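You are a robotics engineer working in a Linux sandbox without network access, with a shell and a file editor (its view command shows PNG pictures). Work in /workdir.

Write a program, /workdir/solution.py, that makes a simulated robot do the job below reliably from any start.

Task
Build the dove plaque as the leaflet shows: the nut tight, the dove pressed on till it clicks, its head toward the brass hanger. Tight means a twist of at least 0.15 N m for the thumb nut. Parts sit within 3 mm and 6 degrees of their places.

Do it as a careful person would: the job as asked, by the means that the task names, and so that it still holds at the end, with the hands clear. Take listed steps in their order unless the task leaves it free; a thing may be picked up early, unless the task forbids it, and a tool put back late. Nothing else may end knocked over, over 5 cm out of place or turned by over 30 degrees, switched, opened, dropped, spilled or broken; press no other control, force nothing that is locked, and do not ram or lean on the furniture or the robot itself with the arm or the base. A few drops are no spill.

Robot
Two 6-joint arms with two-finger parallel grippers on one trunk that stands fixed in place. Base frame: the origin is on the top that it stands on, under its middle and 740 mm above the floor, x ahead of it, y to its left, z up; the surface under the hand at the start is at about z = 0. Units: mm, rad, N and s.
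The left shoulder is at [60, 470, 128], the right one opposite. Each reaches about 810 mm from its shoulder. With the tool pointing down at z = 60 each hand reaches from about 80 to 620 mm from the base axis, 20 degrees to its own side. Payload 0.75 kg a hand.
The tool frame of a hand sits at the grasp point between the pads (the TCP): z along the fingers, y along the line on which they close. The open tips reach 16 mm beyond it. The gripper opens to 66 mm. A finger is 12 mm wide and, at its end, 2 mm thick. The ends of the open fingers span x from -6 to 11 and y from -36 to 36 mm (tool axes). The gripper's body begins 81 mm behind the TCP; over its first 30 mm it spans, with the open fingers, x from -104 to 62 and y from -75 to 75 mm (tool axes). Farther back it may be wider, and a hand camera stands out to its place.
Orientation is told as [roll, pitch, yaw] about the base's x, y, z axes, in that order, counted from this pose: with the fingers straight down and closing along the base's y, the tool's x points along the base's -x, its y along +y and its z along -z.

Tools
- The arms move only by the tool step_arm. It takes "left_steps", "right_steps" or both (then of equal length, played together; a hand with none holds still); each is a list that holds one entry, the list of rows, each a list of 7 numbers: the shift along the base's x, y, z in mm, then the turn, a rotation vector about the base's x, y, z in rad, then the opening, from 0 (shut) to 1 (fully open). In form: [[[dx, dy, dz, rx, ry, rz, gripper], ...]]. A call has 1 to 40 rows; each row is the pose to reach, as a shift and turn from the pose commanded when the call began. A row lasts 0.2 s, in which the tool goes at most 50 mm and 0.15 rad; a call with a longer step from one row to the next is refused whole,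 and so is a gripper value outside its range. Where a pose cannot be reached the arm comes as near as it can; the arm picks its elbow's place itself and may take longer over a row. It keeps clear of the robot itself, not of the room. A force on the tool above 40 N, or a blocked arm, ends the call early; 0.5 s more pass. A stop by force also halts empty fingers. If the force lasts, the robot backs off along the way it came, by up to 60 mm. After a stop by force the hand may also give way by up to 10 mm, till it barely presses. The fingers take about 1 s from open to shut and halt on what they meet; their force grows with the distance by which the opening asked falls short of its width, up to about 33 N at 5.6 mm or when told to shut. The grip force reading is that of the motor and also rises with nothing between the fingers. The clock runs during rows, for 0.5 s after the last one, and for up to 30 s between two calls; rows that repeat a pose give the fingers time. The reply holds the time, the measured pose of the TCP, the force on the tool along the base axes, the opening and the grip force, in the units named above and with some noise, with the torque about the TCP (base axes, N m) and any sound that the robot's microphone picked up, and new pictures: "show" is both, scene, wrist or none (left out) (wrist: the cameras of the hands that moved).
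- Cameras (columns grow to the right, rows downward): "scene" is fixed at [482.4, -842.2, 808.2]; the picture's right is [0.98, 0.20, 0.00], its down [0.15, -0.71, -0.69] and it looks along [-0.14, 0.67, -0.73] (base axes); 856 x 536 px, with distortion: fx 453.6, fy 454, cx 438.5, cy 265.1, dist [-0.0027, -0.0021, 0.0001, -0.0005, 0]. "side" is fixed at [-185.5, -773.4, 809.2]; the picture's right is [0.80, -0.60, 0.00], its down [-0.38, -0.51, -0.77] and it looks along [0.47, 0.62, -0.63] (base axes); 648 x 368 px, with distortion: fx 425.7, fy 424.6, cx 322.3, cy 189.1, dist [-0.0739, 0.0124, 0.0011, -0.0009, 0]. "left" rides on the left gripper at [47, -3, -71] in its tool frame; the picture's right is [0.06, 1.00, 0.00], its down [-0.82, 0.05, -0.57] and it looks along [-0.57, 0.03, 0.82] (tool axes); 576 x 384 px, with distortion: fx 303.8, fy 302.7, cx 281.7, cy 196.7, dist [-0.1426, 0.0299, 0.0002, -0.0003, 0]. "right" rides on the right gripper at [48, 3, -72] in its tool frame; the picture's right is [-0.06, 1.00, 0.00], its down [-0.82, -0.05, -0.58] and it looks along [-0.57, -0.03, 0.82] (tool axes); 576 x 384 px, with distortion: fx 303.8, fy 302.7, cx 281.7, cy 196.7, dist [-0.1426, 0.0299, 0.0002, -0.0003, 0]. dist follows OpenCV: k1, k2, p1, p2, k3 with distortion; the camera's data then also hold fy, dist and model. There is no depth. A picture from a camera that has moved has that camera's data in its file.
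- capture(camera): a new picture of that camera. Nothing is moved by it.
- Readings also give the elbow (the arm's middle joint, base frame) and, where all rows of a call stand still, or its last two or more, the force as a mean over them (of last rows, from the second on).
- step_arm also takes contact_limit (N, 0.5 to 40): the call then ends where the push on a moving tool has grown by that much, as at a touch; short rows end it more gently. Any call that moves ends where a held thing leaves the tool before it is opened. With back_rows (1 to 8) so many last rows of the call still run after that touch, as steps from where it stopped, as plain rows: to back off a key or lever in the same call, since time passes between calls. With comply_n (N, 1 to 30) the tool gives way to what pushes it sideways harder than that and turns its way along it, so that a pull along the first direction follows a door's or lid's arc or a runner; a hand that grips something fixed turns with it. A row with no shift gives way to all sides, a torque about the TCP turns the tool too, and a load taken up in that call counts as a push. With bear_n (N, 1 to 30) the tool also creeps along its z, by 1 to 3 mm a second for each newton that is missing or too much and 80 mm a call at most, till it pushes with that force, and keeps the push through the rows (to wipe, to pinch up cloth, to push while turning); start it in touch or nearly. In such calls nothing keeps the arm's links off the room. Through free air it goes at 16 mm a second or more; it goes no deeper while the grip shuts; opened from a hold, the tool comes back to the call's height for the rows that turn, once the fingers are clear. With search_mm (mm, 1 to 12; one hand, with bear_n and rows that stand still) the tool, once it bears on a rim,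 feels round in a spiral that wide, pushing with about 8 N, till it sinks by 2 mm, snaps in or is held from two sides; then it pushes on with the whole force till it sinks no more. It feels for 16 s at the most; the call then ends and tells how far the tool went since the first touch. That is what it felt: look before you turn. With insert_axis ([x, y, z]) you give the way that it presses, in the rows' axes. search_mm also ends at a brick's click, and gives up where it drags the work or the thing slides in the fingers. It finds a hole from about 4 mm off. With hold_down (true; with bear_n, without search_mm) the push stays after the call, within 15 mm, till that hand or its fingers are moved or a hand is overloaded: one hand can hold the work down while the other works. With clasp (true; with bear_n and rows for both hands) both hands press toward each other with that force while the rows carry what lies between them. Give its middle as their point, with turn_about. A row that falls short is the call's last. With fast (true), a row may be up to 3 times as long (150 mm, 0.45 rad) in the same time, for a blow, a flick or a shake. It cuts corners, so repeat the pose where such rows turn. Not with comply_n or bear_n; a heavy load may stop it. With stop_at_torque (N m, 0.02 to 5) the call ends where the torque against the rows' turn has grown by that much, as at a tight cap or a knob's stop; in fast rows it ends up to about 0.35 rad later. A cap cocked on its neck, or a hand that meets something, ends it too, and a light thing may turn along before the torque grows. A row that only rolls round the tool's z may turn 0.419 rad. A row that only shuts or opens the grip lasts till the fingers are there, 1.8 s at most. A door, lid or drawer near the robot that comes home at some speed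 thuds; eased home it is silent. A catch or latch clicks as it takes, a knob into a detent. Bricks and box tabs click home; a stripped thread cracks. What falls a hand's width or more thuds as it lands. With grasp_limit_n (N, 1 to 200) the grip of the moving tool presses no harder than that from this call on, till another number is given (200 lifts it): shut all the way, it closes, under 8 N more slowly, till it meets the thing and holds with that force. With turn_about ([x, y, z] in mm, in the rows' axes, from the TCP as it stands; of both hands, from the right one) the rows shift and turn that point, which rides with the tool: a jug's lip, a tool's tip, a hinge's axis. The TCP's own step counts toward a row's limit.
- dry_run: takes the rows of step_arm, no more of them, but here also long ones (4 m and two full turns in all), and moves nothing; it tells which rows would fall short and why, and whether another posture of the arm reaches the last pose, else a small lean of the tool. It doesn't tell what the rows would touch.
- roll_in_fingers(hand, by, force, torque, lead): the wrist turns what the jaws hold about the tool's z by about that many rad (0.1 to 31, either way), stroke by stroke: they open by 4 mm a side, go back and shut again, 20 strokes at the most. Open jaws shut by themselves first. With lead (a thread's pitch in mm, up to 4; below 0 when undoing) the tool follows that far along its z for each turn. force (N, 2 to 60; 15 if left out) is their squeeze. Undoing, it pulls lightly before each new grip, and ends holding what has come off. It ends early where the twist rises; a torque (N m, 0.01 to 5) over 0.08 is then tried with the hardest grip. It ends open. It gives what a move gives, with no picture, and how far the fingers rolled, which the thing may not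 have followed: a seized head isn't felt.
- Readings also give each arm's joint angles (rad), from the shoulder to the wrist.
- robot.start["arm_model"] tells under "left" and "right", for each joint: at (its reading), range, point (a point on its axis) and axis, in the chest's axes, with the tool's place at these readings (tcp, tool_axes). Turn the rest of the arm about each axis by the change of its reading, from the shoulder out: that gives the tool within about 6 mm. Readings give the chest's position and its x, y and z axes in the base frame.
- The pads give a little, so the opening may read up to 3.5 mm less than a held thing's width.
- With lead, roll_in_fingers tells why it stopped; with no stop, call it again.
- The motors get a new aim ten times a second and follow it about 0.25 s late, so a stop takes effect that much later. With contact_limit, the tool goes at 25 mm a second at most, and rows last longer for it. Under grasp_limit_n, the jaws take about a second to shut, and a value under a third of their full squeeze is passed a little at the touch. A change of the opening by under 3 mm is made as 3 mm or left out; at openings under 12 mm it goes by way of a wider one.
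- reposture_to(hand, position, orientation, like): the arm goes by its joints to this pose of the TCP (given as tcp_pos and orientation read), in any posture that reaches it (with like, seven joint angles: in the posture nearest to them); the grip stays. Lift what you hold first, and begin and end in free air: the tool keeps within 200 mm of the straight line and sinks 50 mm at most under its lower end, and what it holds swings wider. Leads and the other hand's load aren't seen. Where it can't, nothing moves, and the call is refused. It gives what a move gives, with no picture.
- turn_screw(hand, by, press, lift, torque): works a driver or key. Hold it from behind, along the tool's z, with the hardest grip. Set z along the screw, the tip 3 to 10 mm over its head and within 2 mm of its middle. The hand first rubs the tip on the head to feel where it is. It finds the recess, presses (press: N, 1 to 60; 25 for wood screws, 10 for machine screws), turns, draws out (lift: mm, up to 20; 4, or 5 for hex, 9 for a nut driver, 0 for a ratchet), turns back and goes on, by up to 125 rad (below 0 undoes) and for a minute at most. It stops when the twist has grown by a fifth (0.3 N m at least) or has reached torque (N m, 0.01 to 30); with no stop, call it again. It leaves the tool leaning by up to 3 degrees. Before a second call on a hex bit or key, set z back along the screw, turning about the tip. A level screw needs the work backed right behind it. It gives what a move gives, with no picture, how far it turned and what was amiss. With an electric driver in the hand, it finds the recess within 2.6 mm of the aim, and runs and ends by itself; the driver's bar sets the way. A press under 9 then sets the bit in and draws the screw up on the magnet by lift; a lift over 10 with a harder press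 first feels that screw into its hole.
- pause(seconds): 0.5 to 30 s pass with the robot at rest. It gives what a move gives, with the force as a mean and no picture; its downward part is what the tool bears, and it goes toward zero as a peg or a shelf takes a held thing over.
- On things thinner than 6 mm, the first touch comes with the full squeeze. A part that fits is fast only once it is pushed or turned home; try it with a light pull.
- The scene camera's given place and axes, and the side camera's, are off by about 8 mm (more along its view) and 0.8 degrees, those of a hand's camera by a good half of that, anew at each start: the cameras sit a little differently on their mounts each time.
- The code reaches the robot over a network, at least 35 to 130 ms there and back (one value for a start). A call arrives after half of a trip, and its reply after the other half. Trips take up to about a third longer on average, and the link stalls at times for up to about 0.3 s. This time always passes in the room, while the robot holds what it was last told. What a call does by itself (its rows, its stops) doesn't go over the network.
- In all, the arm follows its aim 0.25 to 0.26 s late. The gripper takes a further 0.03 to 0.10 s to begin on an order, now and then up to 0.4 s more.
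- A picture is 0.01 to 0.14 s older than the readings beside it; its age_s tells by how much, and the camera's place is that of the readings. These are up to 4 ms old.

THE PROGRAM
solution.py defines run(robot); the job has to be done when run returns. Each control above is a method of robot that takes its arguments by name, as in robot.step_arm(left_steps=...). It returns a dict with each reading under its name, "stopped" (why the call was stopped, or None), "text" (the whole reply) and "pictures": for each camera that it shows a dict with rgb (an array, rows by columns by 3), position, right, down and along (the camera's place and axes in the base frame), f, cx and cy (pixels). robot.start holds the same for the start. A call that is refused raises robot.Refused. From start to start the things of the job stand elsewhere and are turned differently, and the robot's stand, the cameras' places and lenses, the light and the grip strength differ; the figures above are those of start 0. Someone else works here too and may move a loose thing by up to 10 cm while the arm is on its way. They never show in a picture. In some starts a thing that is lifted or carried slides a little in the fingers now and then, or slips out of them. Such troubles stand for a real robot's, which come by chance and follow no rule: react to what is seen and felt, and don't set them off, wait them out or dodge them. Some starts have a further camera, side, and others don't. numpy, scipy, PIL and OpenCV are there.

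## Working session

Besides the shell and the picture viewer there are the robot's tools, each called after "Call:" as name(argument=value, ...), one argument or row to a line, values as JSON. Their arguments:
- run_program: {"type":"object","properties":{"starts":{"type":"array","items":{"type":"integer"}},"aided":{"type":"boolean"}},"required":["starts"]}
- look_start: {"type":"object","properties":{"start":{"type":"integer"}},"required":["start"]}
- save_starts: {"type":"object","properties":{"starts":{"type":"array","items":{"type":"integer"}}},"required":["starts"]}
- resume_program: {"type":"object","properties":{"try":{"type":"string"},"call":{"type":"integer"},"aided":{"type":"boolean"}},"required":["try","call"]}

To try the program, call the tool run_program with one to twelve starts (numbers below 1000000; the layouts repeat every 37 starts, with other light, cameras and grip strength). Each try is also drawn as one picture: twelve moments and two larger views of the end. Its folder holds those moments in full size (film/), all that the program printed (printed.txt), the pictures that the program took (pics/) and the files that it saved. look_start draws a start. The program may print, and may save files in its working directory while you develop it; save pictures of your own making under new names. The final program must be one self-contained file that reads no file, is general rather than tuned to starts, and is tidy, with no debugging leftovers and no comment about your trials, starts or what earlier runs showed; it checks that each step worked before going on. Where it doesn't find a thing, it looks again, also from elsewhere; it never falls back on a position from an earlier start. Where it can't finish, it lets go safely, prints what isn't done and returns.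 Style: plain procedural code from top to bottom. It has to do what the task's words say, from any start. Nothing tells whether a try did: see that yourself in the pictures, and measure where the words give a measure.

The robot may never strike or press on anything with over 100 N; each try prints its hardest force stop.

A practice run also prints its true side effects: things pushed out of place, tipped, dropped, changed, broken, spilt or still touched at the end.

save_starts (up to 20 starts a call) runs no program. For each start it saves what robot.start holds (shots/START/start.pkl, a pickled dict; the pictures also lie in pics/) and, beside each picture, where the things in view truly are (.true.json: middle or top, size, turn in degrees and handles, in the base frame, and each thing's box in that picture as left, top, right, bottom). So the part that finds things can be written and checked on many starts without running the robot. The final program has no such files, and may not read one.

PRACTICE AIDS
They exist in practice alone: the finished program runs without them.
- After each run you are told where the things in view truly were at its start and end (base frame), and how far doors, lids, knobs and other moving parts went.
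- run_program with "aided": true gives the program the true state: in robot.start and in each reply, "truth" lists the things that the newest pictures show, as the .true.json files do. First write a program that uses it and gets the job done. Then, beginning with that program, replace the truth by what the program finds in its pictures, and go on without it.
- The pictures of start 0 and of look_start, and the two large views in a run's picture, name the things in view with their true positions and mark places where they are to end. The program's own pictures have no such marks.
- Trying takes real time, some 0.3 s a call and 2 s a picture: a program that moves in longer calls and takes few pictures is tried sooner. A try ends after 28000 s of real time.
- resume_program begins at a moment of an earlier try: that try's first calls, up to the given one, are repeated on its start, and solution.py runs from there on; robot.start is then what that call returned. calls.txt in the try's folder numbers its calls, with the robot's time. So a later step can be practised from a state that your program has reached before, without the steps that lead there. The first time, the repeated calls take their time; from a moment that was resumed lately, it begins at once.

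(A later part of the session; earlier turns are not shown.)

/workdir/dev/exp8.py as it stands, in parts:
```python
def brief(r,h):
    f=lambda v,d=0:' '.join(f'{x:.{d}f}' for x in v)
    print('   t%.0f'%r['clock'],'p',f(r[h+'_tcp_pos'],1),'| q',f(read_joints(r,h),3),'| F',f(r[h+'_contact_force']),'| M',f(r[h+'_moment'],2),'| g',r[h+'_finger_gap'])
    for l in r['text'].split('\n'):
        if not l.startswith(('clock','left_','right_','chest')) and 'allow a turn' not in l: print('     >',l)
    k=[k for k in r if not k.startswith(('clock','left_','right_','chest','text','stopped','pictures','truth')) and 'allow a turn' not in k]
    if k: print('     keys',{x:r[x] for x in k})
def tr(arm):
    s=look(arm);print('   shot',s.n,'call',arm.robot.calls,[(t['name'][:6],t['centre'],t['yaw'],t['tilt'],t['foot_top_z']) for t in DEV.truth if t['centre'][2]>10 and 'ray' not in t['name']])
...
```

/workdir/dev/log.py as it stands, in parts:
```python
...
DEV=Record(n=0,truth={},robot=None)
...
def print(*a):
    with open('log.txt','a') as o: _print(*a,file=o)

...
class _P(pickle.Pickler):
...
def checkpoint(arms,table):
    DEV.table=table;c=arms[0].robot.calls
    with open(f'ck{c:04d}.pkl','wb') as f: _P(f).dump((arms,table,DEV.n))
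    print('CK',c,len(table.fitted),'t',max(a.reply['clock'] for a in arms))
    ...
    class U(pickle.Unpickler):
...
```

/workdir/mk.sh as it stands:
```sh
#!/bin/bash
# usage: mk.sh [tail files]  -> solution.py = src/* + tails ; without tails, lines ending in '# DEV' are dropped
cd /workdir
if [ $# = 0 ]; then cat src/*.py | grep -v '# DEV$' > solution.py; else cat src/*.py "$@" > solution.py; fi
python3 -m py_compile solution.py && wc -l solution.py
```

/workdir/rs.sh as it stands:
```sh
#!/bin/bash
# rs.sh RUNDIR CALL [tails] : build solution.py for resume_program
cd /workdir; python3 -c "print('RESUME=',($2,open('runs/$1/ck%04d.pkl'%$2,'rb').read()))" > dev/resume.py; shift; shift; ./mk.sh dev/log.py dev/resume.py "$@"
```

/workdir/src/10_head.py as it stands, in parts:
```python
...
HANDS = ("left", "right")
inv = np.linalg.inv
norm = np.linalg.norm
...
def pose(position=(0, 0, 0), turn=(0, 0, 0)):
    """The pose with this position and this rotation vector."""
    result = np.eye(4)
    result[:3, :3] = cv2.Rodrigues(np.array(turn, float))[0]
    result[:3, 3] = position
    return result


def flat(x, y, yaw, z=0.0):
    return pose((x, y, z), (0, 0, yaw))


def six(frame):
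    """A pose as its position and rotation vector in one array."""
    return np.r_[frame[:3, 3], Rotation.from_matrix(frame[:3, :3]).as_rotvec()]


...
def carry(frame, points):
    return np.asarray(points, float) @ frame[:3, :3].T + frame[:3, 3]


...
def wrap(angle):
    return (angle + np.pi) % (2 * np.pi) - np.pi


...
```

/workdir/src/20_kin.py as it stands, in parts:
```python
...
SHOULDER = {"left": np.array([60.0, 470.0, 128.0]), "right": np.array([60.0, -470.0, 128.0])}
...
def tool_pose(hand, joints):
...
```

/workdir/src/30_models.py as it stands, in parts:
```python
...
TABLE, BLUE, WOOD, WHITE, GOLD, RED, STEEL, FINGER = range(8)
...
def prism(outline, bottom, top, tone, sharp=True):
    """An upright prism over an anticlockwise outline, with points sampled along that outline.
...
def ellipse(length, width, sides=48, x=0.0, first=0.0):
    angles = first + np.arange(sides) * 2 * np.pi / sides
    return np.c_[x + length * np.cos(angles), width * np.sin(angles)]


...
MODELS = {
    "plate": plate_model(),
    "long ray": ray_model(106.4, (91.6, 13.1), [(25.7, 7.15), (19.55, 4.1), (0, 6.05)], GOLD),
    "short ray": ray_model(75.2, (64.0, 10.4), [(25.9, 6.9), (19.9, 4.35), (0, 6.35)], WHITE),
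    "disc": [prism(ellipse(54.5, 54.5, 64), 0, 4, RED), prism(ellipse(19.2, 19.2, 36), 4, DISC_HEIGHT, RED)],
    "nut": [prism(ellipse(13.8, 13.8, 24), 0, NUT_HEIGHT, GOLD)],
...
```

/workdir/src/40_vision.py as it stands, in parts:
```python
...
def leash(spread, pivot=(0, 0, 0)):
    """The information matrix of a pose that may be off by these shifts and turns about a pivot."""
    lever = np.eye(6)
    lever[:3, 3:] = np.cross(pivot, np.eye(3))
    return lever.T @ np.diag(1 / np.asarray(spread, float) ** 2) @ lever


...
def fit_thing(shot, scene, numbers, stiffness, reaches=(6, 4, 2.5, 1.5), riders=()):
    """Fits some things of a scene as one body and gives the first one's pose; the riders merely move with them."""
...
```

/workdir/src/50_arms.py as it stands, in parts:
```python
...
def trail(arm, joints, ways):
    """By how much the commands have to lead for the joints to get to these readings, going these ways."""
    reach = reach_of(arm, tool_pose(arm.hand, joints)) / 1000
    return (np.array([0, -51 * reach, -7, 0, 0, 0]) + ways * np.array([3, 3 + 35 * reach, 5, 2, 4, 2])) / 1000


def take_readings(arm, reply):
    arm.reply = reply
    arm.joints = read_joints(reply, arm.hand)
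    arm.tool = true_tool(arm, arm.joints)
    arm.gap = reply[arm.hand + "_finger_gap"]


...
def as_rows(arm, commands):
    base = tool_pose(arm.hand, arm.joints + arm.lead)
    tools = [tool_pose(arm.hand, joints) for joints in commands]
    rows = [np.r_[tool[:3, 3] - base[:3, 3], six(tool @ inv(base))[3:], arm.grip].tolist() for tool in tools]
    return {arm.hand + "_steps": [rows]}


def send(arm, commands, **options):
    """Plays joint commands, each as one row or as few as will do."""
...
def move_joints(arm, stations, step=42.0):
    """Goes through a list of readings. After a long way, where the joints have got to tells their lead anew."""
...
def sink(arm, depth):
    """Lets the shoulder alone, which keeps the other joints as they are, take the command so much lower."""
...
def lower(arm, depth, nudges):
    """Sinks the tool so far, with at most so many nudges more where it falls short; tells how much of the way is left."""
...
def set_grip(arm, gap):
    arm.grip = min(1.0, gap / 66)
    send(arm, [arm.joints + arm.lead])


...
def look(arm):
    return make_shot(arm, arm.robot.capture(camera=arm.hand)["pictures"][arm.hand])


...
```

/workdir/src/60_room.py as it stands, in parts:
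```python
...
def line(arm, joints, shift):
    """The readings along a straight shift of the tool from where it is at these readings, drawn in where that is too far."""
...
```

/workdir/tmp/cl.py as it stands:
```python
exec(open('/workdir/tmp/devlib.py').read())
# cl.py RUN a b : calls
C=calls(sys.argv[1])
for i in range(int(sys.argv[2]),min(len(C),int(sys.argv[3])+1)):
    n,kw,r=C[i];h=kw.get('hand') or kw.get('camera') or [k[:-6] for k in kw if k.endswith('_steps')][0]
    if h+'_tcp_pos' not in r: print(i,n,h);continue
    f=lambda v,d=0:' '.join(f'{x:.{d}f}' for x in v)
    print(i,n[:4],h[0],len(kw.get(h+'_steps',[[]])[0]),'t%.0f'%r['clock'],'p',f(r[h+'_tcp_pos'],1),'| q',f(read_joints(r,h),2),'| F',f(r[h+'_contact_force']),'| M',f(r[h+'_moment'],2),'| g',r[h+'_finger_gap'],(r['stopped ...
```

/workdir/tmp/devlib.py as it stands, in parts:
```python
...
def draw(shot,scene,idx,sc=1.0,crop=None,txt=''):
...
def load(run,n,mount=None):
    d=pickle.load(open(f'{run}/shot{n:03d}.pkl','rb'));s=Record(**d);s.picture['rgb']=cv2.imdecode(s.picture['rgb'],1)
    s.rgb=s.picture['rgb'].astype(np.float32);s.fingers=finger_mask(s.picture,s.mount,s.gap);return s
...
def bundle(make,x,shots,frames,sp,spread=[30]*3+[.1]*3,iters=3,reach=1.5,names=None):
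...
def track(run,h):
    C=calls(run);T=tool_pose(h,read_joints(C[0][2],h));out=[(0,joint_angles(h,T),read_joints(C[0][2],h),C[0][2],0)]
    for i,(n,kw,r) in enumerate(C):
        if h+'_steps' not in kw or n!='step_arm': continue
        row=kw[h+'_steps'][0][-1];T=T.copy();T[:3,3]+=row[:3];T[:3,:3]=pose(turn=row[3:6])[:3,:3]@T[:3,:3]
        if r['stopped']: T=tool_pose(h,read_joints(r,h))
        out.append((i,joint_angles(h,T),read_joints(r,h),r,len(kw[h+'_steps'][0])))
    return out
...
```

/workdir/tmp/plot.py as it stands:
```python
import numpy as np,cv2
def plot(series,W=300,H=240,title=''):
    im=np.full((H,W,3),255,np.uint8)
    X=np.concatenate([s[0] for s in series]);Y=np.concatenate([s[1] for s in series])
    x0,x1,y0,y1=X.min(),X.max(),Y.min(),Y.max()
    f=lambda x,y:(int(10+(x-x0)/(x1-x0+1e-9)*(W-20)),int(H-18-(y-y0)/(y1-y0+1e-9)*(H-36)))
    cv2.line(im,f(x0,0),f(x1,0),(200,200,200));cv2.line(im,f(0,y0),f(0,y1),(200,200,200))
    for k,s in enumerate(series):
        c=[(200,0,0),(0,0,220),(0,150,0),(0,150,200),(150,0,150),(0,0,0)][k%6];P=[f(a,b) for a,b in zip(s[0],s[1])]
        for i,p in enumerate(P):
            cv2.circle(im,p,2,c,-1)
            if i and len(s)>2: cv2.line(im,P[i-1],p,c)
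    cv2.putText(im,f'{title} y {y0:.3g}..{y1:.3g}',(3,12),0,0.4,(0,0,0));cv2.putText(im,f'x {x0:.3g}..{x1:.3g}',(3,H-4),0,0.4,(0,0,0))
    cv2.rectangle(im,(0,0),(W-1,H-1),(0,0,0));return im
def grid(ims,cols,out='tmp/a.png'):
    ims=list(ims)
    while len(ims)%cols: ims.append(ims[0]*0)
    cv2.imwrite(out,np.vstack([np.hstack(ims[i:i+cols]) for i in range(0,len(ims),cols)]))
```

View /workdir/tmp/a.png

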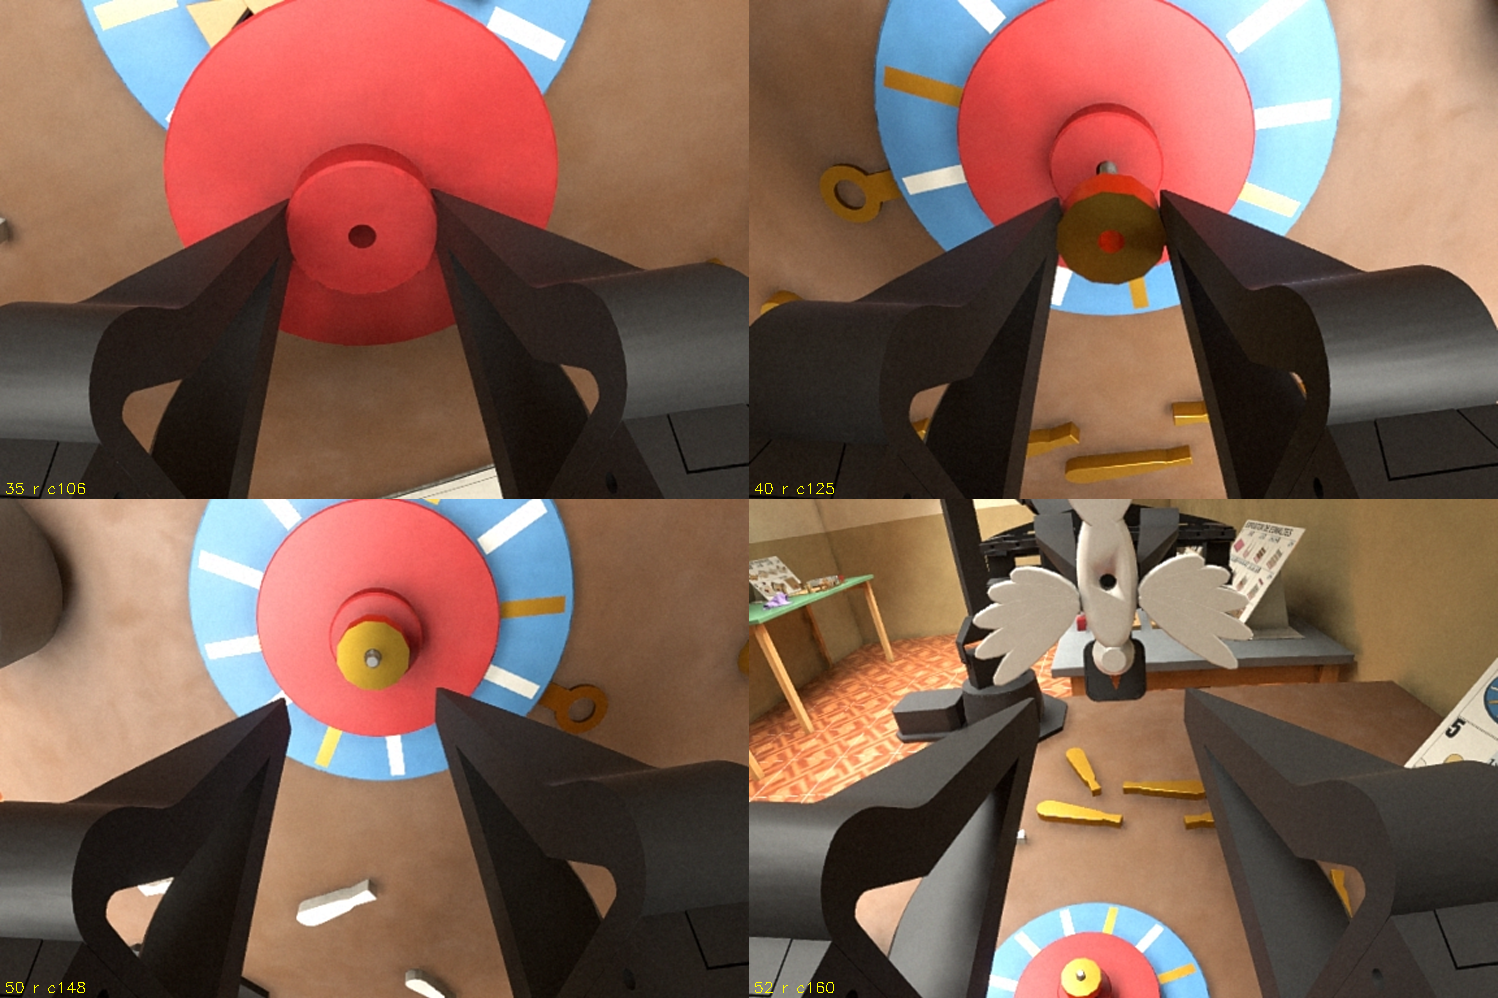

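```bash
cd /workdir && cat > tmp/d1.py <<'E'
exec(open('/workdir/tmp/devlib.py').read())
s=load('runs/018_start7',52)
# correspondences by eye (1.3x panel offset 749,499)
px=(np.array([(998,683),(1233,668),(975,641),(1252,634),(1080,605),(1138,600),(1025,568),(1190,557)])-(749,499))/1.3
P=np.array([(38,52),(38,-52),(24.6,57.3),(24.6,-57.3),(7,11),(7,-11),(-8,31),(-8,-31)],float);P=np.c_[P,np.full(8,5.6)]
p=s.picture;K=np.array([[p['f'],0,p['cx']],[0,p['fy'],p['cy']],[0,0,1]])
for sg in (1,-1):
    ok,r,t=cv2.solvePnP(P*(1,sg,1),px,K,np.array(p['dist']),flags=cv2.SOLVEPNP_IPPE);F=pose(t.ravel(),r.ravel())
    if F[2,2]<0: break
m=[MODELS['dove'][0],prism(ellipse(27,11.3,24),0,5.7,WHITE,sharp=False)]
f=fit_thing(s,[(m,F)],[0],leash([30]*3+[.3]*3),(8,6,4,3,2,1.5));print(f.share,six(f.frame))
def back(uv,z):
    d=np.r_[cv2.undistortPoints(np.array([[uv]],float),K,np.array(p['dist']))[0,0],1];G=inv(f.frame);d=G[:3,:3]@d;return G[:3,3]+d*(z-G[2,3])/d[2]
g=s.rgb.mean(2)[50:75,262:290];w=(g<60);ys,xs=np.nonzero(w);c=(xs.mean()+262,ys.mean()+50);print(c,w.sum(),2*np.sqrt(w.sum()/np.pi))
for z in (5.6,7,9): print(z,back(c,z),back((c[0]+np.sqrt(w.sum()/np.pi),c[1]),z))
print(carry(inv(f.frame),(0,0,0)))
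t=load('runs/018_start7',51)
grid([draw(s,[(m,f.frame)],[0],3,(160,0,400,170)),cv2.resize(t.picture['rgb'][0:200,150:430,::-1],None,fx=2.55,fy=2.55)],2)
E
python3 tmp/d1.py
```

```text
0.6752577319587629 [ -2.76 -67.84 147.23  -1.95  -1.81  -0.6 ]
(np.float64(275.43518518518516), np.float64(62.638888888888886)) 108 11.726460285670077
5.6 [-0.4  -0.41  5.6 ] [-0.19  2.41  5.6 ]
7 [-0.65 -0.41  7.  ] [-0.45  2.38  7.  ]
9 [-1.02 -0.42  9.  ] [-0.82  2.35  9.  ]
[-28.54  -0.56 159.6 ]
```

View /workdir/tmp/a.png

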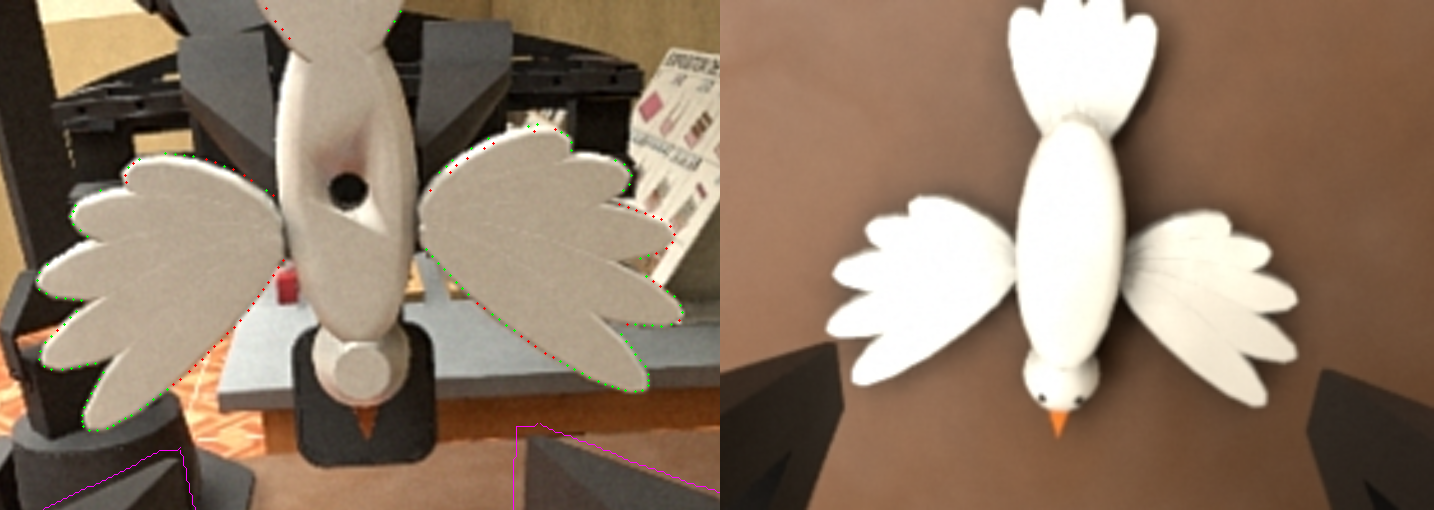

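```bash
cd /workdir
cat > dev/exp9.py <<'E'
def roll(arm,by,per=0.4,**o):
    n=int(abs(by)/per-1e-6)+1;c=arm.joints+arm.lead;path=[c+(0,0,0,0,0,by*k/n) for k in range(1,n+1)]
    take_readings(arm,arm.robot.step_arm(**as_rows(arm,path+path[-1:]*2),**o));arm.lead=path[-1]-arm.joints
    brief(arm.reply,arm.hand);print('     lead',arm.lead*1e3)
def build(arms,table):
  try:
    arm=arms[1]
    move_joints(arm,line(arm,arm.joints,(0,0,-11)),step=5);print('left',lower(arm,5,1));tr(arm)
    roll(arm,2.618-arm.joints[5]);tr(arm)
    for i in range(14):
        set_grip(arm,36);roll(arm,-5.236);y0=[t for t in DEV.truth if 'plate' in t['name']][0]['yaw']
        nut=[t for t in DEV.truth if 'nut' in t['name']][0]
        if i==0: print(nut)
        lower(arm,arm.tool[2,3]-16-nut['foot_top_z'][0]-1.5,0)
        set_grip(arm,0);roll(arm,5.236,stop_at_torque=0.25);tr(arm)
        if arm.reply['stopped'] or abs([t for t in DEV.truth if 'plate' in t['name']][0]['yaw']-y0)>20: break
    checkpoint(arms,table)
  except Mishap as m: print('MISHAP',m)
E
./rs.sh 018_start7 132 dev/exp8.py dev/exp9.py; sed -n 130,135p runs/018_start7/calls.txt | cut -c1-200
```

```text
1650 solution.py
130 275.3 s step_arm
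131 276.3 s step_arm
132 276.4 s capture
133 325.1 s roll_in_fingers
134 325.2 s capture
135 365.8 s roll_in_fingers
```

Call:
resume_program(
  try="018_start7",
  call=132,
  aided=true,
)

```text
start 7: the program ran to its end; ended at 308 s after 17 calls; force stops 0; side effects: dp nut is still touched; picture: runs/019_start7/film.png
truly, at the start (base frame, mm): back plate middle [432.0, -114.0, 31.0], turned -87.0 degrees; long ray middle [313.0, 90.0, 6.0], turned 55.0 degrees; long ray middle [204.0, 307.0, 6.0], turned 112.0 degrees; long ray middle [310.0, 257.0, 6.0], turned -8.0 degrees; long ray middle [449.0, 57.0, 6.0], turned -111.0 degrees; long ray middle [481.0, 152.0, 6.0], turned 2.0 degrees; long ray middle [380.0, 197.0, 6.0], turned 4.0 degrees; short ray middle [223.0, -229.0, 6.0], turned -137.0 degrees; short ray middle [91.0, -235.0, 6.0], turned 23.0 degrees; short ray middle [490.0, -413.0, 6.0], turned 75.0 degrees; short ray middle [235.0, -8.0, 6.0], turned -83.0 degrees; short ray middle [335.0, -358.0, 6.0], turned 140.0 degrees; short ray middle [639.0, -387.0, 6.0], turned 78.0 degrees; clamp disc middle [370.0, -544.0, 9.0], turned 105.0 degrees; thumb nut middle [413.0, -330.0, 6.0], turned 116.0 degrees; wooden dove middle [487.0, 361.0, 9.0], turned -149.0 degrees
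truly, at the end (base frame, mm): back plate middle [243.0, -329.0, 148.0], turned -35.0 degrees; long ray middle [202.0, 216.0, 6.0], turned 164.0 degrees; long ray middle [204.0, 307.0, 6.0], turned 112.0 degrees; long ray middle [310.0, 257.0, 6.0], turned -8.0 degrees; long ray middle [449.0, 57.0, 6.0], turned -111.0 degrees; long ray middle [481.0, 152.0, 6.0], turned 2.0 degrees; long ray middle [380.0, 197.0, 6.0], turned 4.0 degrees; short ray middle [223.0, -229.0, 6.0], turned -137.0 degrees; short ray middle [91.0, -235.0, 6.0], turned 23.0 degrees; short ray middle [490.0, -413.0, 6.0], turned 75.0 degrees; short ray middle [106.0, 178.0, 6.0], turned -171.0 degrees; short ray middle [335.0, -358.0, 6.0], turned 140.0 degrees; short ray middle [639.0, -387.0, 6.0], turned 78.0 degrees; clamp disc middle [231.0, -346.0, 144.0], turned 162.0 degrees; thumb nut middle [231.0, -347.0, 166.0], turned -107.0 degrees; wooden dove middle [487.0, 361.0, 9.0], turned -149.0 degrees
```

```bash
cd /workdir && cat runs/019_start7/log.txt | cut -c1-400
```

```text
left 1.9973804427192405
   shot 43 call 136 [('back p', [240.0, -1.0, 31.0], -102.0, 0, [0.0, 61.0]), ('clamp ', [219.0, 3.0, 26.0], 95.0, 0, [17.0, 35.0]), ('thumb ', [218.0, 3.0, 50.0], 166.0, 0, [45.0, 56.0])]
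   t282 p 217.7 -1.7 61.6 | q 1.220 0.561 1.312 0.068 1.281 2.611 | F -5 -12 4 | M 0.31 -0.13 0.05 | g 26.9
     lead [ 0.45  0.31  2.28  1.07 -5.33  6.57]
   shot 44 call 138 [('back p', [240.0, -1.0, 31.0], -102.0, 0, [0.0, 61.0]), ('clamp ', [219.0, 3.0, 26.0], 95.0, 0, [17.0, 35.0]), ('thumb ', [218.0, 3.0, 50.0], 22.0, 0, [44.0, 56.0])]
   t287 p 216.7 -4.2 55.0 | q 1.219 0.571 1.318 0.070 1.283 -2.620 | F -4 -11 0 | M 0.24 -0.11 -0.02 | g 35.7
     lead [ 0.98 -9.71 -3.72 -0.66 -6.63  1.36]
{'name': 'thumb nut', 'centre': [218.0, 3.0, 50.0], 'size': [28.0, 28.0, 11.0], 'yaw': 22.0, 'tilt': 0, 'foot_top_z': [44.0, 56.0]}
   t292 p 216.7 -4.3 54.1 | q 1.220 0.573 1.319 0.068 1.282 2.609 | F -5 -14 -0 | M 0.34 -0.27 0.05 | g 26.6
     lead [  0.36 -11.24  -4.15   1.1   -5.83   8.56]
   shot 45 call 143 [('back p', [238.0, -3.0, 31.0], -106.0, 0, [0.0, 61.0]), ('clamp ', [217.0, 3.0, 26.0], 90.0, 0, [17.0, 35.0]), ('thumb ', [217.0, 3.0, 49.0], 84.0, 0, [44.0, 55.0])]
   t297 p 216.8 -3.5 54.2 | q 1.220 0.572 1.319 0.068 1.277 -2.617 | F -4 -7 0 | M 0.13 -0.08 -0.05 | g 36.8
     lead [ -0.13 -10.56  -4.89   1.32  -1.02  -1.01]
   t302 p 216.7 -3.2 54.0 | q 1.221 0.573 1.319 0.068 1.277 2.612 | F -1 -4 0 | M -0.05 0.00 0.08 | g 26.2
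     lead [ -0.65 -11.38  -4.13   1.6   -0.56   5.71]
   shot 46 call 148 [('back p', [231.0, -15.0, 31.0], -141.0, 0, [0.0, 62.0]), ('clamp ', [218.0, 2.0, 26.0], 55.0, 0, [17.0, 36.0]), ('thumb ', [217.0, 2.0, 49.0], 147.0, 0, [43.0, 54.0])]
CK 148 1 t 301.8
```

```bash
cd /workdir && cat > tmp/s1.py <<'E'
exec(open('/workdir/tmp/devlib.py').read())
def jac(h,q):
    T=tool_pose(h,q);return np.array([np.r_[(U:=tool_pose(h,q+d))[:3,3]-T[:3,3],1000*six(U@inv(T))[3:]]/1e-2 for d in np.eye(6)*1e-5]).T
for run in sys.argv[1:]:
  for h in HANDS:
    t=track(run,h)[1:]
    if len(t)<15: continue
    L=np.array([wrap(x[1]-x[2]) for x in t]);Q=np.array([x[2] for x in t])
    tau=np.array([jac(h,x[2]).T@np.r_[x[3][h+'_contact_force'],x[3][h+'_moment']] for x in t])
    R=np.array([norm(tool_pose(h,q)[:2,3]-SHOULDER[h][:2]) for q in Q])/1e3
    out=[]
    for j in range(6):
        X=np.c_[L[:,j],np.sin(Q[:,1]),np.cos(Q[:,1]),np.sin(Q[:,1]+Q[:,2]),np.sin(Q[:,1]+Q[:,2]+Q[:,4]),np.cos(Q[:,5])]
        dX=np.diff(X,axis=0);dy=np.diff(tau[:,j]);c=np.linalg.lstsq(dX,dy,rcond=None)[0];out.append('%6.1f(%.2f)'%(-c[0],np.std(dy-dX@c)/1.41))
    print(run[5:],h[0],len(t),*out)
E
python3 tmp/s1.py runs/016_* runs/018_* runs/009_*
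```

```text
016_start0 l 239    7.0(0.32)   56.1(1.44)   54.1(2.10)   -4.7(0.15)   13.4(1.28)   -0.2(0.04)
016_start0 r 241    7.4(0.32)   61.4(1.24)   53.8(2.23)    3.3(0.16)   17.4(1.26)    1.0(0.04)
016_start1 l 263    6.4(0.34)   60.0(1.26)   71.3(2.24)   -0.7(0.16)   36.1(1.25)    1.4(0.03)
016_start1 r 281    7.0(0.30)   65.5(1.16)   95.8(2.13)   -1.7(0.14)   -0.6(1.29)   -0.1(0.03)
016_start7 l 269   40.0(0.32)   95.4(1.25)   68.7(2.06)    6.4(0.13)   33.9(1.21)    1.6(0.03)
016_start7 r 129   10.4(0.39)   51.0(1.45)   50.3(2.27)   -1.7(0.16)   28.8(1.61)    0.5(0.03)
018_start10 l 39    0.1(0.23)   27.3(1.19)  164.5(1.88)   -5.6(0.16)  -37.6(1.37)    0.6(0.04)
018_start10 r 36    0.7(0.36)  -25.4(1.49)  210.5(2.76)    0.8(0.19)  -55.6(2.24)    0.1(0.03)
018_start7 l 46   26.2(0.27)   30.1(1.04)   45.9(2.19)    1.1(0.15)    0.4(1.33)   -0.6(0.04)
018_start7 r 60    4.8(0.36)   25.2(1.28)   20.6(2.47)   -5.4(0.20)   19.1(1.46)    0.0(0.03)Traceback (most recent call last):
  File "/workdir/tmp/s1.py", line 6, in <module>
    t=track(run,h)[1:]
      ~~~~~^^^^^^^
  File "<string>", line 66, in track
  File "<string>", line 61, in calls
FileNotFoundError: [Errno 2] No such file or directory: 'runs/009_start101/calls.pkl'
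```

```bash
cd /workdir && cat > dev/exp9.py <<'E'
def roll(arm,by,per=0.4,say=True,**o):
    n=int(abs(by)/per-1e-6)+1;c=arm.joints+arm.lead;path=[c+(0,0,0,0,0,by*k/n) for k in range(1,n+1)]
    take_readings(arm,arm.robot.step_arm(**as_rows(arm,path+path[-1:]),**o));arm.lead=path[-1]-arm.joints
    if say: brief(arm.reply,arm.hand);print('     lead',arm.lead*1e3)
def mz(arm): return np.mean([arm.robot.pause(seconds=.5)[arm.hand+'_moment'][2] for _ in range(8)])
def tt(arm):
    look(arm);print('    ',[(t['name'][:4],t['centre'],t['yaw']) for t in DEV.truth if t['centre'][2]>10 and 'ray' not in t['name']])
def build(arms,table):
  try:
    arm=arms[1]
    move_joints(arm,line(arm,arm.joints,(0,0,-11)),step=5);print('left',lower(arm,5,0));tr(arm);print('tool z',arm.tool[2,3])
    for i in range(15):
        set_grip(arm,36);roll(arm,-2.618-arm.joints[5],say=False);y0=[t for t in DEV.truth if 'plate' in t['name']][0]['yaw']
        set_grip(arm,0);c=arm.joints+arm.lead
        if i==0:
            for k in range(4): sink(arm,2.5);brief(arm.robot.pause(seconds=1),arm.hand)
        else: sink(arm,10)
        roll(arm,5.236,.2,stop_at_torque=0.15);tt(arm);print('     tool z',arm.tool[2,3],'mz',mz(arm))
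        if arm.reply['stopped'] or abs([t for t in DEV.truth if 'plate' in t['name']][0]['yaw']-y0)>20: break
        arm.ways=np.zeros(6);send(arm,[arm.joints+trail(arm,arm.joints,arm.ways)])
    checkpoint(arms,table)
    for i in range(12):
        roll(arm,.03,say=False);print('q6 %.3f lead %.1f mz %.3f'%(arm.joints[5],arm.lead[5]*1e3,mz(arm)),arm.reply[arm.hand+'_contact_force'])
    tt(arm);set_grip(arm,40);brief(arm.reply,arm.hand)
  except Mishap as m: print('MISHAP',m)
E
./rs.sh 018_start7 132 dev/exp8.py dev/exp9.py
```

```text
1657 solution.py
```

Call:
resume_program(
  try="018_start7",
  call=132,
  aided=true,
)

```text
start 7: the program ran to its end; ended at 526 s after 195 calls; force stops 0; side effects: none; picture: runs/020_start7/film.png
truly, at the start (base frame, mm): back plate middle [432.0, -114.0, 31.0], turned -87.0 degrees; long ray middle [313.0, 90.0, 6.0], turned 55.0 degrees; long ray middle [204.0, 307.0, 6.0], turned 112.0 degrees; long ray middle [310.0, 257.0, 6.0], turned -8.0 degrees; long ray middle [449.0, 57.0, 6.0], turned -111.0 degrees; long ray middle [481.0, 152.0, 6.0], turned 2.0 degrees; long ray middle [380.0, 197.0, 6.0], turned 4.0 degrees; short ray middle [223.0, -229.0, 6.0], turned -137.0 degrees; short ray middle [91.0, -235.0, 6.0], turned 23.0 degrees; short ray middle [490.0, -413.0, 6.0], turned 75.0 degrees; short ray middle [235.0, -8.0, 6.0], turned -83.0 degrees; short ray middle [335.0, -358.0, 6.0], turned 140.0 degrees; short ray middle [639.0, -387.0, 6.0], turned 78.0 degrees; clamp disc middle [370.0, -544.0, 9.0], turned 105.0 degrees; thumb nut middle [413.0, -330.0, 6.0], turned 116.0 degrees; wooden dove middle [487.0, 361.0, 9.0], turned -149.0 degrees
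truly, at the end (base frame, mm): back plate middle [240.0, 1.0, 31.0], turned -107.0 degrees; long ray middle [202.0, 216.0, 6.0], turned 164.0 degrees; long ray middle [204.0, 307.0, 6.0], turned 112.0 degrees; long ray middle [310.0, 257.0, 6.0], turned -8.0 degrees; long ray middle [449.0, 57.0, 6.0], turned -111.0 degrees; long ray middle [481.0, 152.0, 6.0], turned 2.0 degrees; long ray middle [380.0, 197.0, 6.0], turned 4.0 degrees; short ray middle [223.0, -229.0, 6.0], turned -137.0 degrees; short ray middle [91.0, -235.0, 6.0], turned 23.0 degrees; short ray middle [490.0, -413.0, 6.0], turned 75.0 degrees; short ray middle [106.0, 178.0, 6.0], turned -171.0 degrees; short ray middle [335.0, -358.0, 6.0], turned 140.0 degrees; short ray middle [639.0, -387.0, 6.0], turned 78.0 degrees; clamp disc middle [220.0, 7.0, 26.0], turned 87.0 degrees; thumb nut middle [219.0, 7.0, 46.0], turned 162.0 degrees; wooden dove middle [487.0, 361.0, 9.0], turned -149.0 degrees
```

```bash
cd /workdir && cat runs/020_start7/log.txt | cut -c1-300 | awk 'NR<20 || NR>44'
```

```text
left 2.00581330124097
   shot 43 call 135 [('back p', [240.0, -1.0, 31.0], -102.0, 0, [0.0, 61.0]), ('clamp ', [219.0, 3.0, 26.0], 95.0, 0, [17.0, 35.0]), ('thumb ', [218.0, 3.0, 50.0], 166.0, 0, [45.0, 56.0])]
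tool z 60.58264919319689
   t286 p 216.9 -2.5 57.9 | q 1.220 0.567 1.315 0.070 1.280 -2.619 | F -2 -7 2 | M -0.04 0.04 0.01 | g 26.9
   t288 p 216.9 -2.5 57.8 | q 1.220 0.567 1.315 0.070 1.280 -2.619 | F -4 -9 5 | M 0.22 -0.10 0.00 | g 26.9
   t291 p 216.9 -2.5 57.8 | q 1.220 0.567 1.315 0.070 1.280 -2.619 | F -2 -6 8 | M -0.24 0.06 0.02 | g 26.9
   t294 p 216.9 -2.5 57.8 | q 1.220 0.567 1.315 0.070 1.280 -2.619 | F -4 -10 10 | M -0.02 0.03 0.05 | g 26.9
   t300 p 217.9 -2.4 56.6 | q 1.219 0.571 1.313 0.066 1.280 2.613 | F -2 -6 10 | M 0.19 -0.05 0.07 | g 26.9
     lead [ 0.62  7.19  1.86  2.86 -4.25  5.14]
     [('back', [240.0, -1.0, 31.0], -102.0), ('clam', [219.0, 3.0, 26.0], 95.0), ('thum', [219.0, 3.0, 50.0], -134.0)]
     tool z 55.08057403425199 mz 0.08374999999999999
   t323 p 218.3 -1.4 55.7 | q 1.220 0.578 1.304 0.065 1.285 2.611 | F -1 -5 10 | M -0.26 0.17 0.09 | g 26.9
     lead [-0.56  8.57  1.6   1.7  -4.68  5.36]
     [('back', [241.0, -2.0, 31.0], -102.0), ('clam', [220.0, 3.0, 26.0], 94.0), ('thum', [219.0, 3.0, 49.0], -73.0)]
     tool z 54.19217097511331 mz 0.09625
   t346 p 218.4 0.0 54.3 | q 1.221 0.585 1.296 0.063 1.288 2.609 | F 1 0 10 | M -0.28 0.18 0.07 | g 26.9
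     lead [-1.19  7.63  1.43  1.12 -2.65  5.3 ]
     [('back', [241.0, -1.0, 31.0], -102.0), ('clam', [220.0, 4.0, 26.0], 94.0), ('thum', [220.0, 4.0, 48.0], -12.0)]
     tool z 52.79748075075986 mz 0.09875
```

```bash
cd /workdir && cat runs/020_start7/log.txt | cut -c1-330 | awk 'NR>=20'
```

```text
   t369 p 218.5 0.8 52.8 | q 1.221 0.594 1.287 0.065 1.294 2.611 | F 0 1 11 | M -0.31 0.28 0.10 | g 26.9
     lead [ 0.27  6.95  2.   -1.52 -6.15  4.31]
     [('back', [241.0, 0.0, 31.0], -102.0), ('clam', [220.0, 5.0, 26.0], 94.0), ('thum', [220.0, 5.0, 47.0], 50.0)]
     tool z 51.258002732852184 mz 0.065
  [call 207 step_arm STOPPED: stopped in row 23 (right hand): the torque grew by the amount asked; the commanded pose is now the measured one ]
   t394 p 216.8 3.6 52.6 | q 1.224 0.598 1.279 0.069 1.293 1.540 | F -1 -1 2 | M 0.34 -0.28 -0.11 | g 26.2
     > stopped in row 23 (right hand): the torque grew by the amount asked; the commanded pose is now the measured one
     lead [  -3.44   10.29    0.68   -4.42    1.07 1074.74]
     [('back', [241.0, 3.0, 31.0], -102.0), ('clam', [221.0, 8.0, 26.0], 92.0), ('thum', [220.0, 8.0, 46.0], -179.0)]
     tool z 51.00071341098595 mz -0.06125
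CK 216 1 t 393.6
q6 1.553 lead 1092.4 mz 0.077 [4.0, 9.3, 5.6]
q6 1.586 lead 1089.1 mz 0.021 [-2.3, -7.0, -0.2]
q6 1.615 lead 1090.4 mz 0.029 [-3.0, -8.0, 0.4]
q6 1.649 lead 1086.2 mz 0.065 [4.9, 11.5, 7.4]
q6 1.675 lead 1089.8 mz 0.035 [-1.4, -7.7, 0.3]
q6 1.708 lead 1087.4 mz 0.038 [-2.4, -8.1, -0.1]
q6 1.741 lead 1084.5 mz 0.071 [4.4, 9.6, 5.2]
q6 1.770 lead 1085.1 mz 0.081 [2.4, 6.9, 0.7]
q6 1.803 lead 1082.4 mz 0.073 [4.1, 9.6, 5.1]
q6 1.834 lead 1081.5 mz 0.051 [-0.9, -3.8, 0.0]
q6 1.862 lead 1082.9 mz 0.065 [3.2, 8.9, 2.9]
q6 1.894 lead 1081.3 mz 0.040 [-4.2, -9.2, 0.2]
     [('back', [240.0, 1.0, 31.0], -107.0), ('clam', [220.0, 7.0, 26.0], 87.0), ('thum', [219.0, 7.0, 46.0], 162.0)]
   t519 p 216.3 3.3 52.6 | q 1.231 0.598 1.279 0.054 1.295 1.894 | F -1 -3 0 | M -0.18 0.10 -0.01 | g 40.2
```

```bash
cd /workdir && cat > tmp/v1.py <<'E'
exec(open('/workdir/tmp/devlib.py').read())
# v1.py cols scale RUN:shot ... : predicted scene drawn on shots
ims=[]
for a in sys.argv[3:]:
    r,n=a.split(':');s=load('runs/'+r,int(n));F=inv(s.camera)@s.plate
    sc=[(MODELS['plate'],F)]+[(MODELS[k],F@t) for k,t in s.fitted]+([(MODELS[s.held],inv(s.mount)@s.hold)] if s.held else [])
    ims.append(draw(s,sc,range(len(sc)),float(sys.argv[2]),txt=a))
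grid(ims,int(sys.argv[1]))
E
python3 tmp/v1.py 2 1.25 018_start10:35 018_start7:36; python3 tmp/cl.py runs/018_start10 99 108
```

```text
99 capture right
100 step r 32 t238 p 616.3 -380.9 101.6 | q 0.16 0.87 0.62 -0.01 1.67 0.11 | F -31 -5 -7 | M 0.09 -0.38 -0.04 | g 66.0 
101 capture right
102 step r 4 t240 p 619.2 -380.5 48.9 | q 0.16 0.82 0.89 -0.01 1.39 0.11 | F 30 5 -0 | M -0.03 0.41 -0.01 | g 56.0 
103 step r 6 t242 p 614.1 -381.2 21.6 | q 0.16 0.87 0.89 -0.01 1.39 0.11 | F -26 -4 -3 | M 0.06 -0.38 0.02 | g 56.0 
104 step r 1 t243 p 613.9 -382.0 21.8 | q 0.16 0.87 0.88 -0.02 1.40 0.11 | F -26 -5 0 | M 0.16 -0.35 -0.02 | g 38.8 
105 step r 36 t251 p 311.3 -28.2 91.3 | q 1.05 0.59 1.17 0.01 1.40 1.37 | F -4 -7 2 | M -0.36 0.17 0.03 | g 38.8 
106 step r 3 t252 p 315.2 -24.2 92.7 | q 1.05 0.58 1.17 0.00 1.37 1.37 | F 12 22 1 | M -0.34 0.18 -0.03 | g 38.8 
107 step r 11 t255 p 314.7 -25.8 89.1 | q 1.05 0.58 1.18 0.01 1.36 1.37 | F 4 6 1 | M -0.14 0.14 0.00 | g 38.8 
108 capture right
```

View /workdir/tmp/a.png

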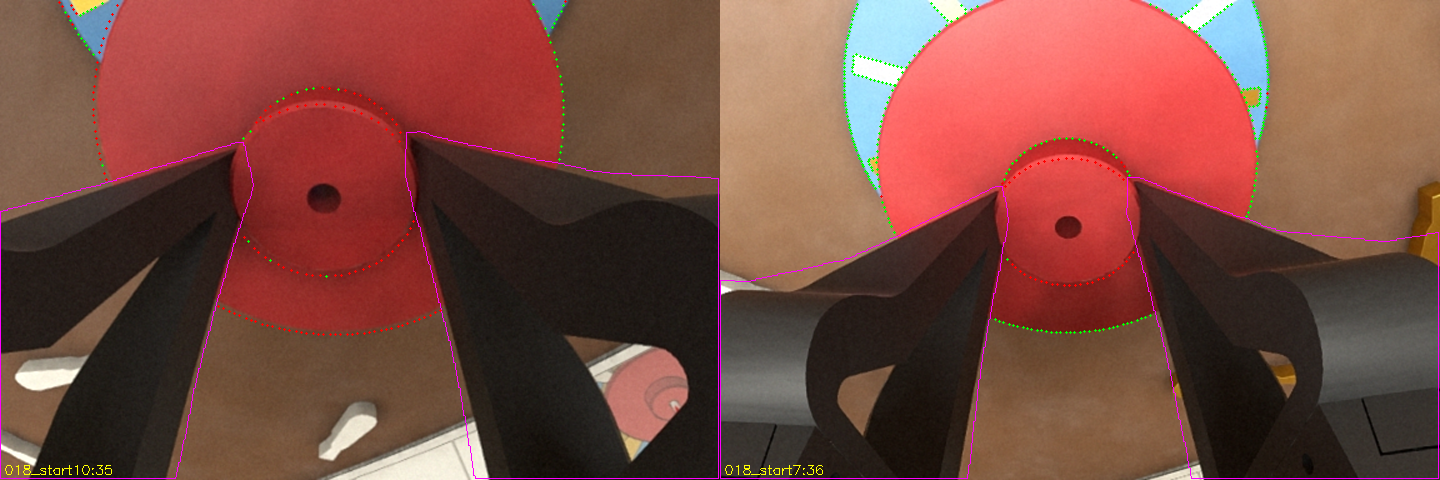

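```bash
cd /workdir && cat > tmp/d2.py <<'E'
exec(open('/workdir/tmp/devlib.py').read())
S=[];F=[]
for r,ns in (('018_start7',[35,36,37,38,43,46,50]),('017_start7',[35,36,39]),('018_start10',[35])):
    for n in ns:
        s=load('runs/'+r,n)
        if s.held=='disc': f=inv(s.mount)@s.hold
        else: f=inv(s.camera)@s.plate@pose((0,0,16.5))
        if n in (43,46,50): continue
        f=fit_thing(s,[(MODELS['disc'],f)],[0],leash([20]*3+[.1]*3),(20,16,12,6,3)).frame;S.append(s);F.append(f)
for r,xy in (('018_start7',(370,-548)),('018_start10',(613,-375))):
    s=load('runs/'+r,34);S.append(s);F.append(fit_thing(s,[(MODELS['disc'],inv(s.camera)@flat(*xy,0))],[0],leash([20]*3+[.1]*3),(12,6,3)).frame)
mk=lambda x:[prism(ellipse(x[0],x[0],64),0,x[1],RED),prism(ellipse(x[2],x[2],36),x[1],x[3],RED),prism(ellipse(x[4],x[4],16),x[3]+.02,x[3]+.02,FINGER)]
x=bundle(mk,[55,4,19.5,17,3.5],S,F,[.01,3,2,3,1],iters=6,reach=3,names='R h r H hole'.split())
x=bundle(mk,x,S,F,[.01,3,2,3,1],iters=4,reach=1.5,names='R h r H hole'.split())
for s,f in zip(S,F): print(s.n,six(s.camera@f)[:3],s.gap)
grid([draw(S[i],[(mk(x),F[i])],[0],1.3,(90,0,480,290)) for i in (0,3,7,8)],4)
E
python3 tmp/d2.py; grep -h -A3 -E '"(clamp disc|thumb nut|wooden dove|back plate)"' -o shots/0/pics/*scene.true.json; python3 -c "
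import json;[print(t) for t in json.load(open('/workdir/shots/0/pics/000_scene.true.json')) if 'ray' not in t['name']]"
```

```text
rms 0.32 share 0.89
R=55.00(0.01) h=4.30(2.07) r=19.59(0.03) H=16.60(2.07) hole=3.40(0.05)
rms 0.21 share 0.88
R=55.00(0.01) h=4.39(2.07) r=19.59(0.03) H=16.50(2.07) hole=3.35(0.07)
35 [284.54 -18.85  65.67] 36.0
36 [221.01   1.89  72.1 ] 36.0
37 [218.81  -0.19  54.14] 36.0
38 [220.35   0.96  18.93] 45.8
35 [282.28 -18.27  72.48] 35.7
36 [220.85   1.68  71.35] 35.7
39 [224.51   2.56  18.36] 45.8
35 [311.24 -20.01  69.73] 38.8
34 [ 370.66 -548.08    2.78] 65.5
34 [ 613.67 -375.36    2.41] 66.0
"back plate"
"clamp disc"
"thumb nut"
"wooden dove"Traceback (most recent call last):
  File "<string>", line 2, in <module>
    import json;[print(t) for t in json.load(open('/workdir/shots/0/pics/000_scene.true.json')) if 'ray' not in t['name']]
                                                                                                                ~^^^^^^^^
TypeError: string indices must be integers, not 'str'
```

View /workdir/tmp/a.png

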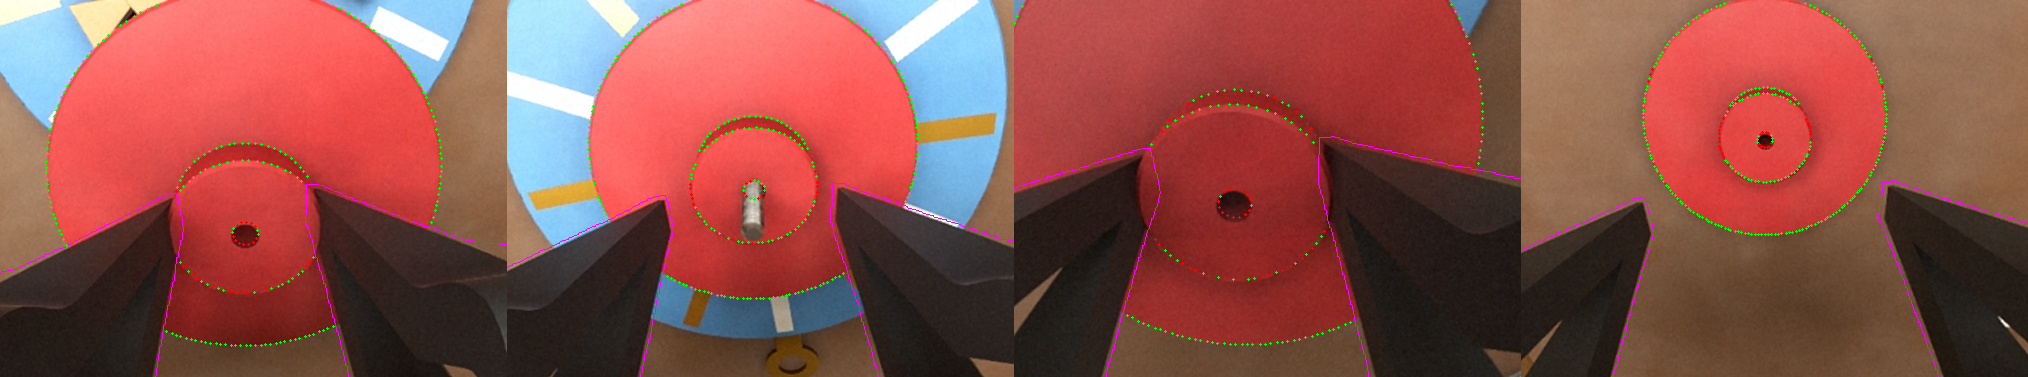

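```bash
cd /workdir && sed -i 's/^mk=.*/mk=lambda x:[prism(ellipse(x[0],x[0],64),0,x[1],RED),prism(ellipse(x[2],x[2],36),x[1],x[3],RED),prism(ellipse(x[5],x[5],36),x[6],x[6],RED),prism(ellipse(x[4],x[4],16),x[6]+.02,x[6]+.02,FINGER)]/; s/^x=bundle.*//; s/^for s,f in zip.*//; s/^grid.*//' tmp/d2.py; python3 - <<'E'
exec(open('/workdir/tmp/devlib.py').read())
ims=[]
for r,n,c in (('018_start10',35,(170,60,350,240)),('018_start7',36,(190,90,370,270)),('018_start7',38,(190,60,370,240))):
    s=load('runs/'+r,n);g=s.rgb[c[1]:c[3],c[0]:c[2]].mean(2);g=np.clip((g-np.percentile(g,25))/(np.percentile(g,98)-np.percentile(g,25)),0,1)*255
    ims.append(cv2.cvtColor(cv2.resize(g.astype(np.uint8),None,fx=2.6,fy=2.6,interpolation=cv2.INTER_CUBIC),cv2.COLOR_GRAY2BGR))
grid(ims,3)
E
```

```text
(no output)
```

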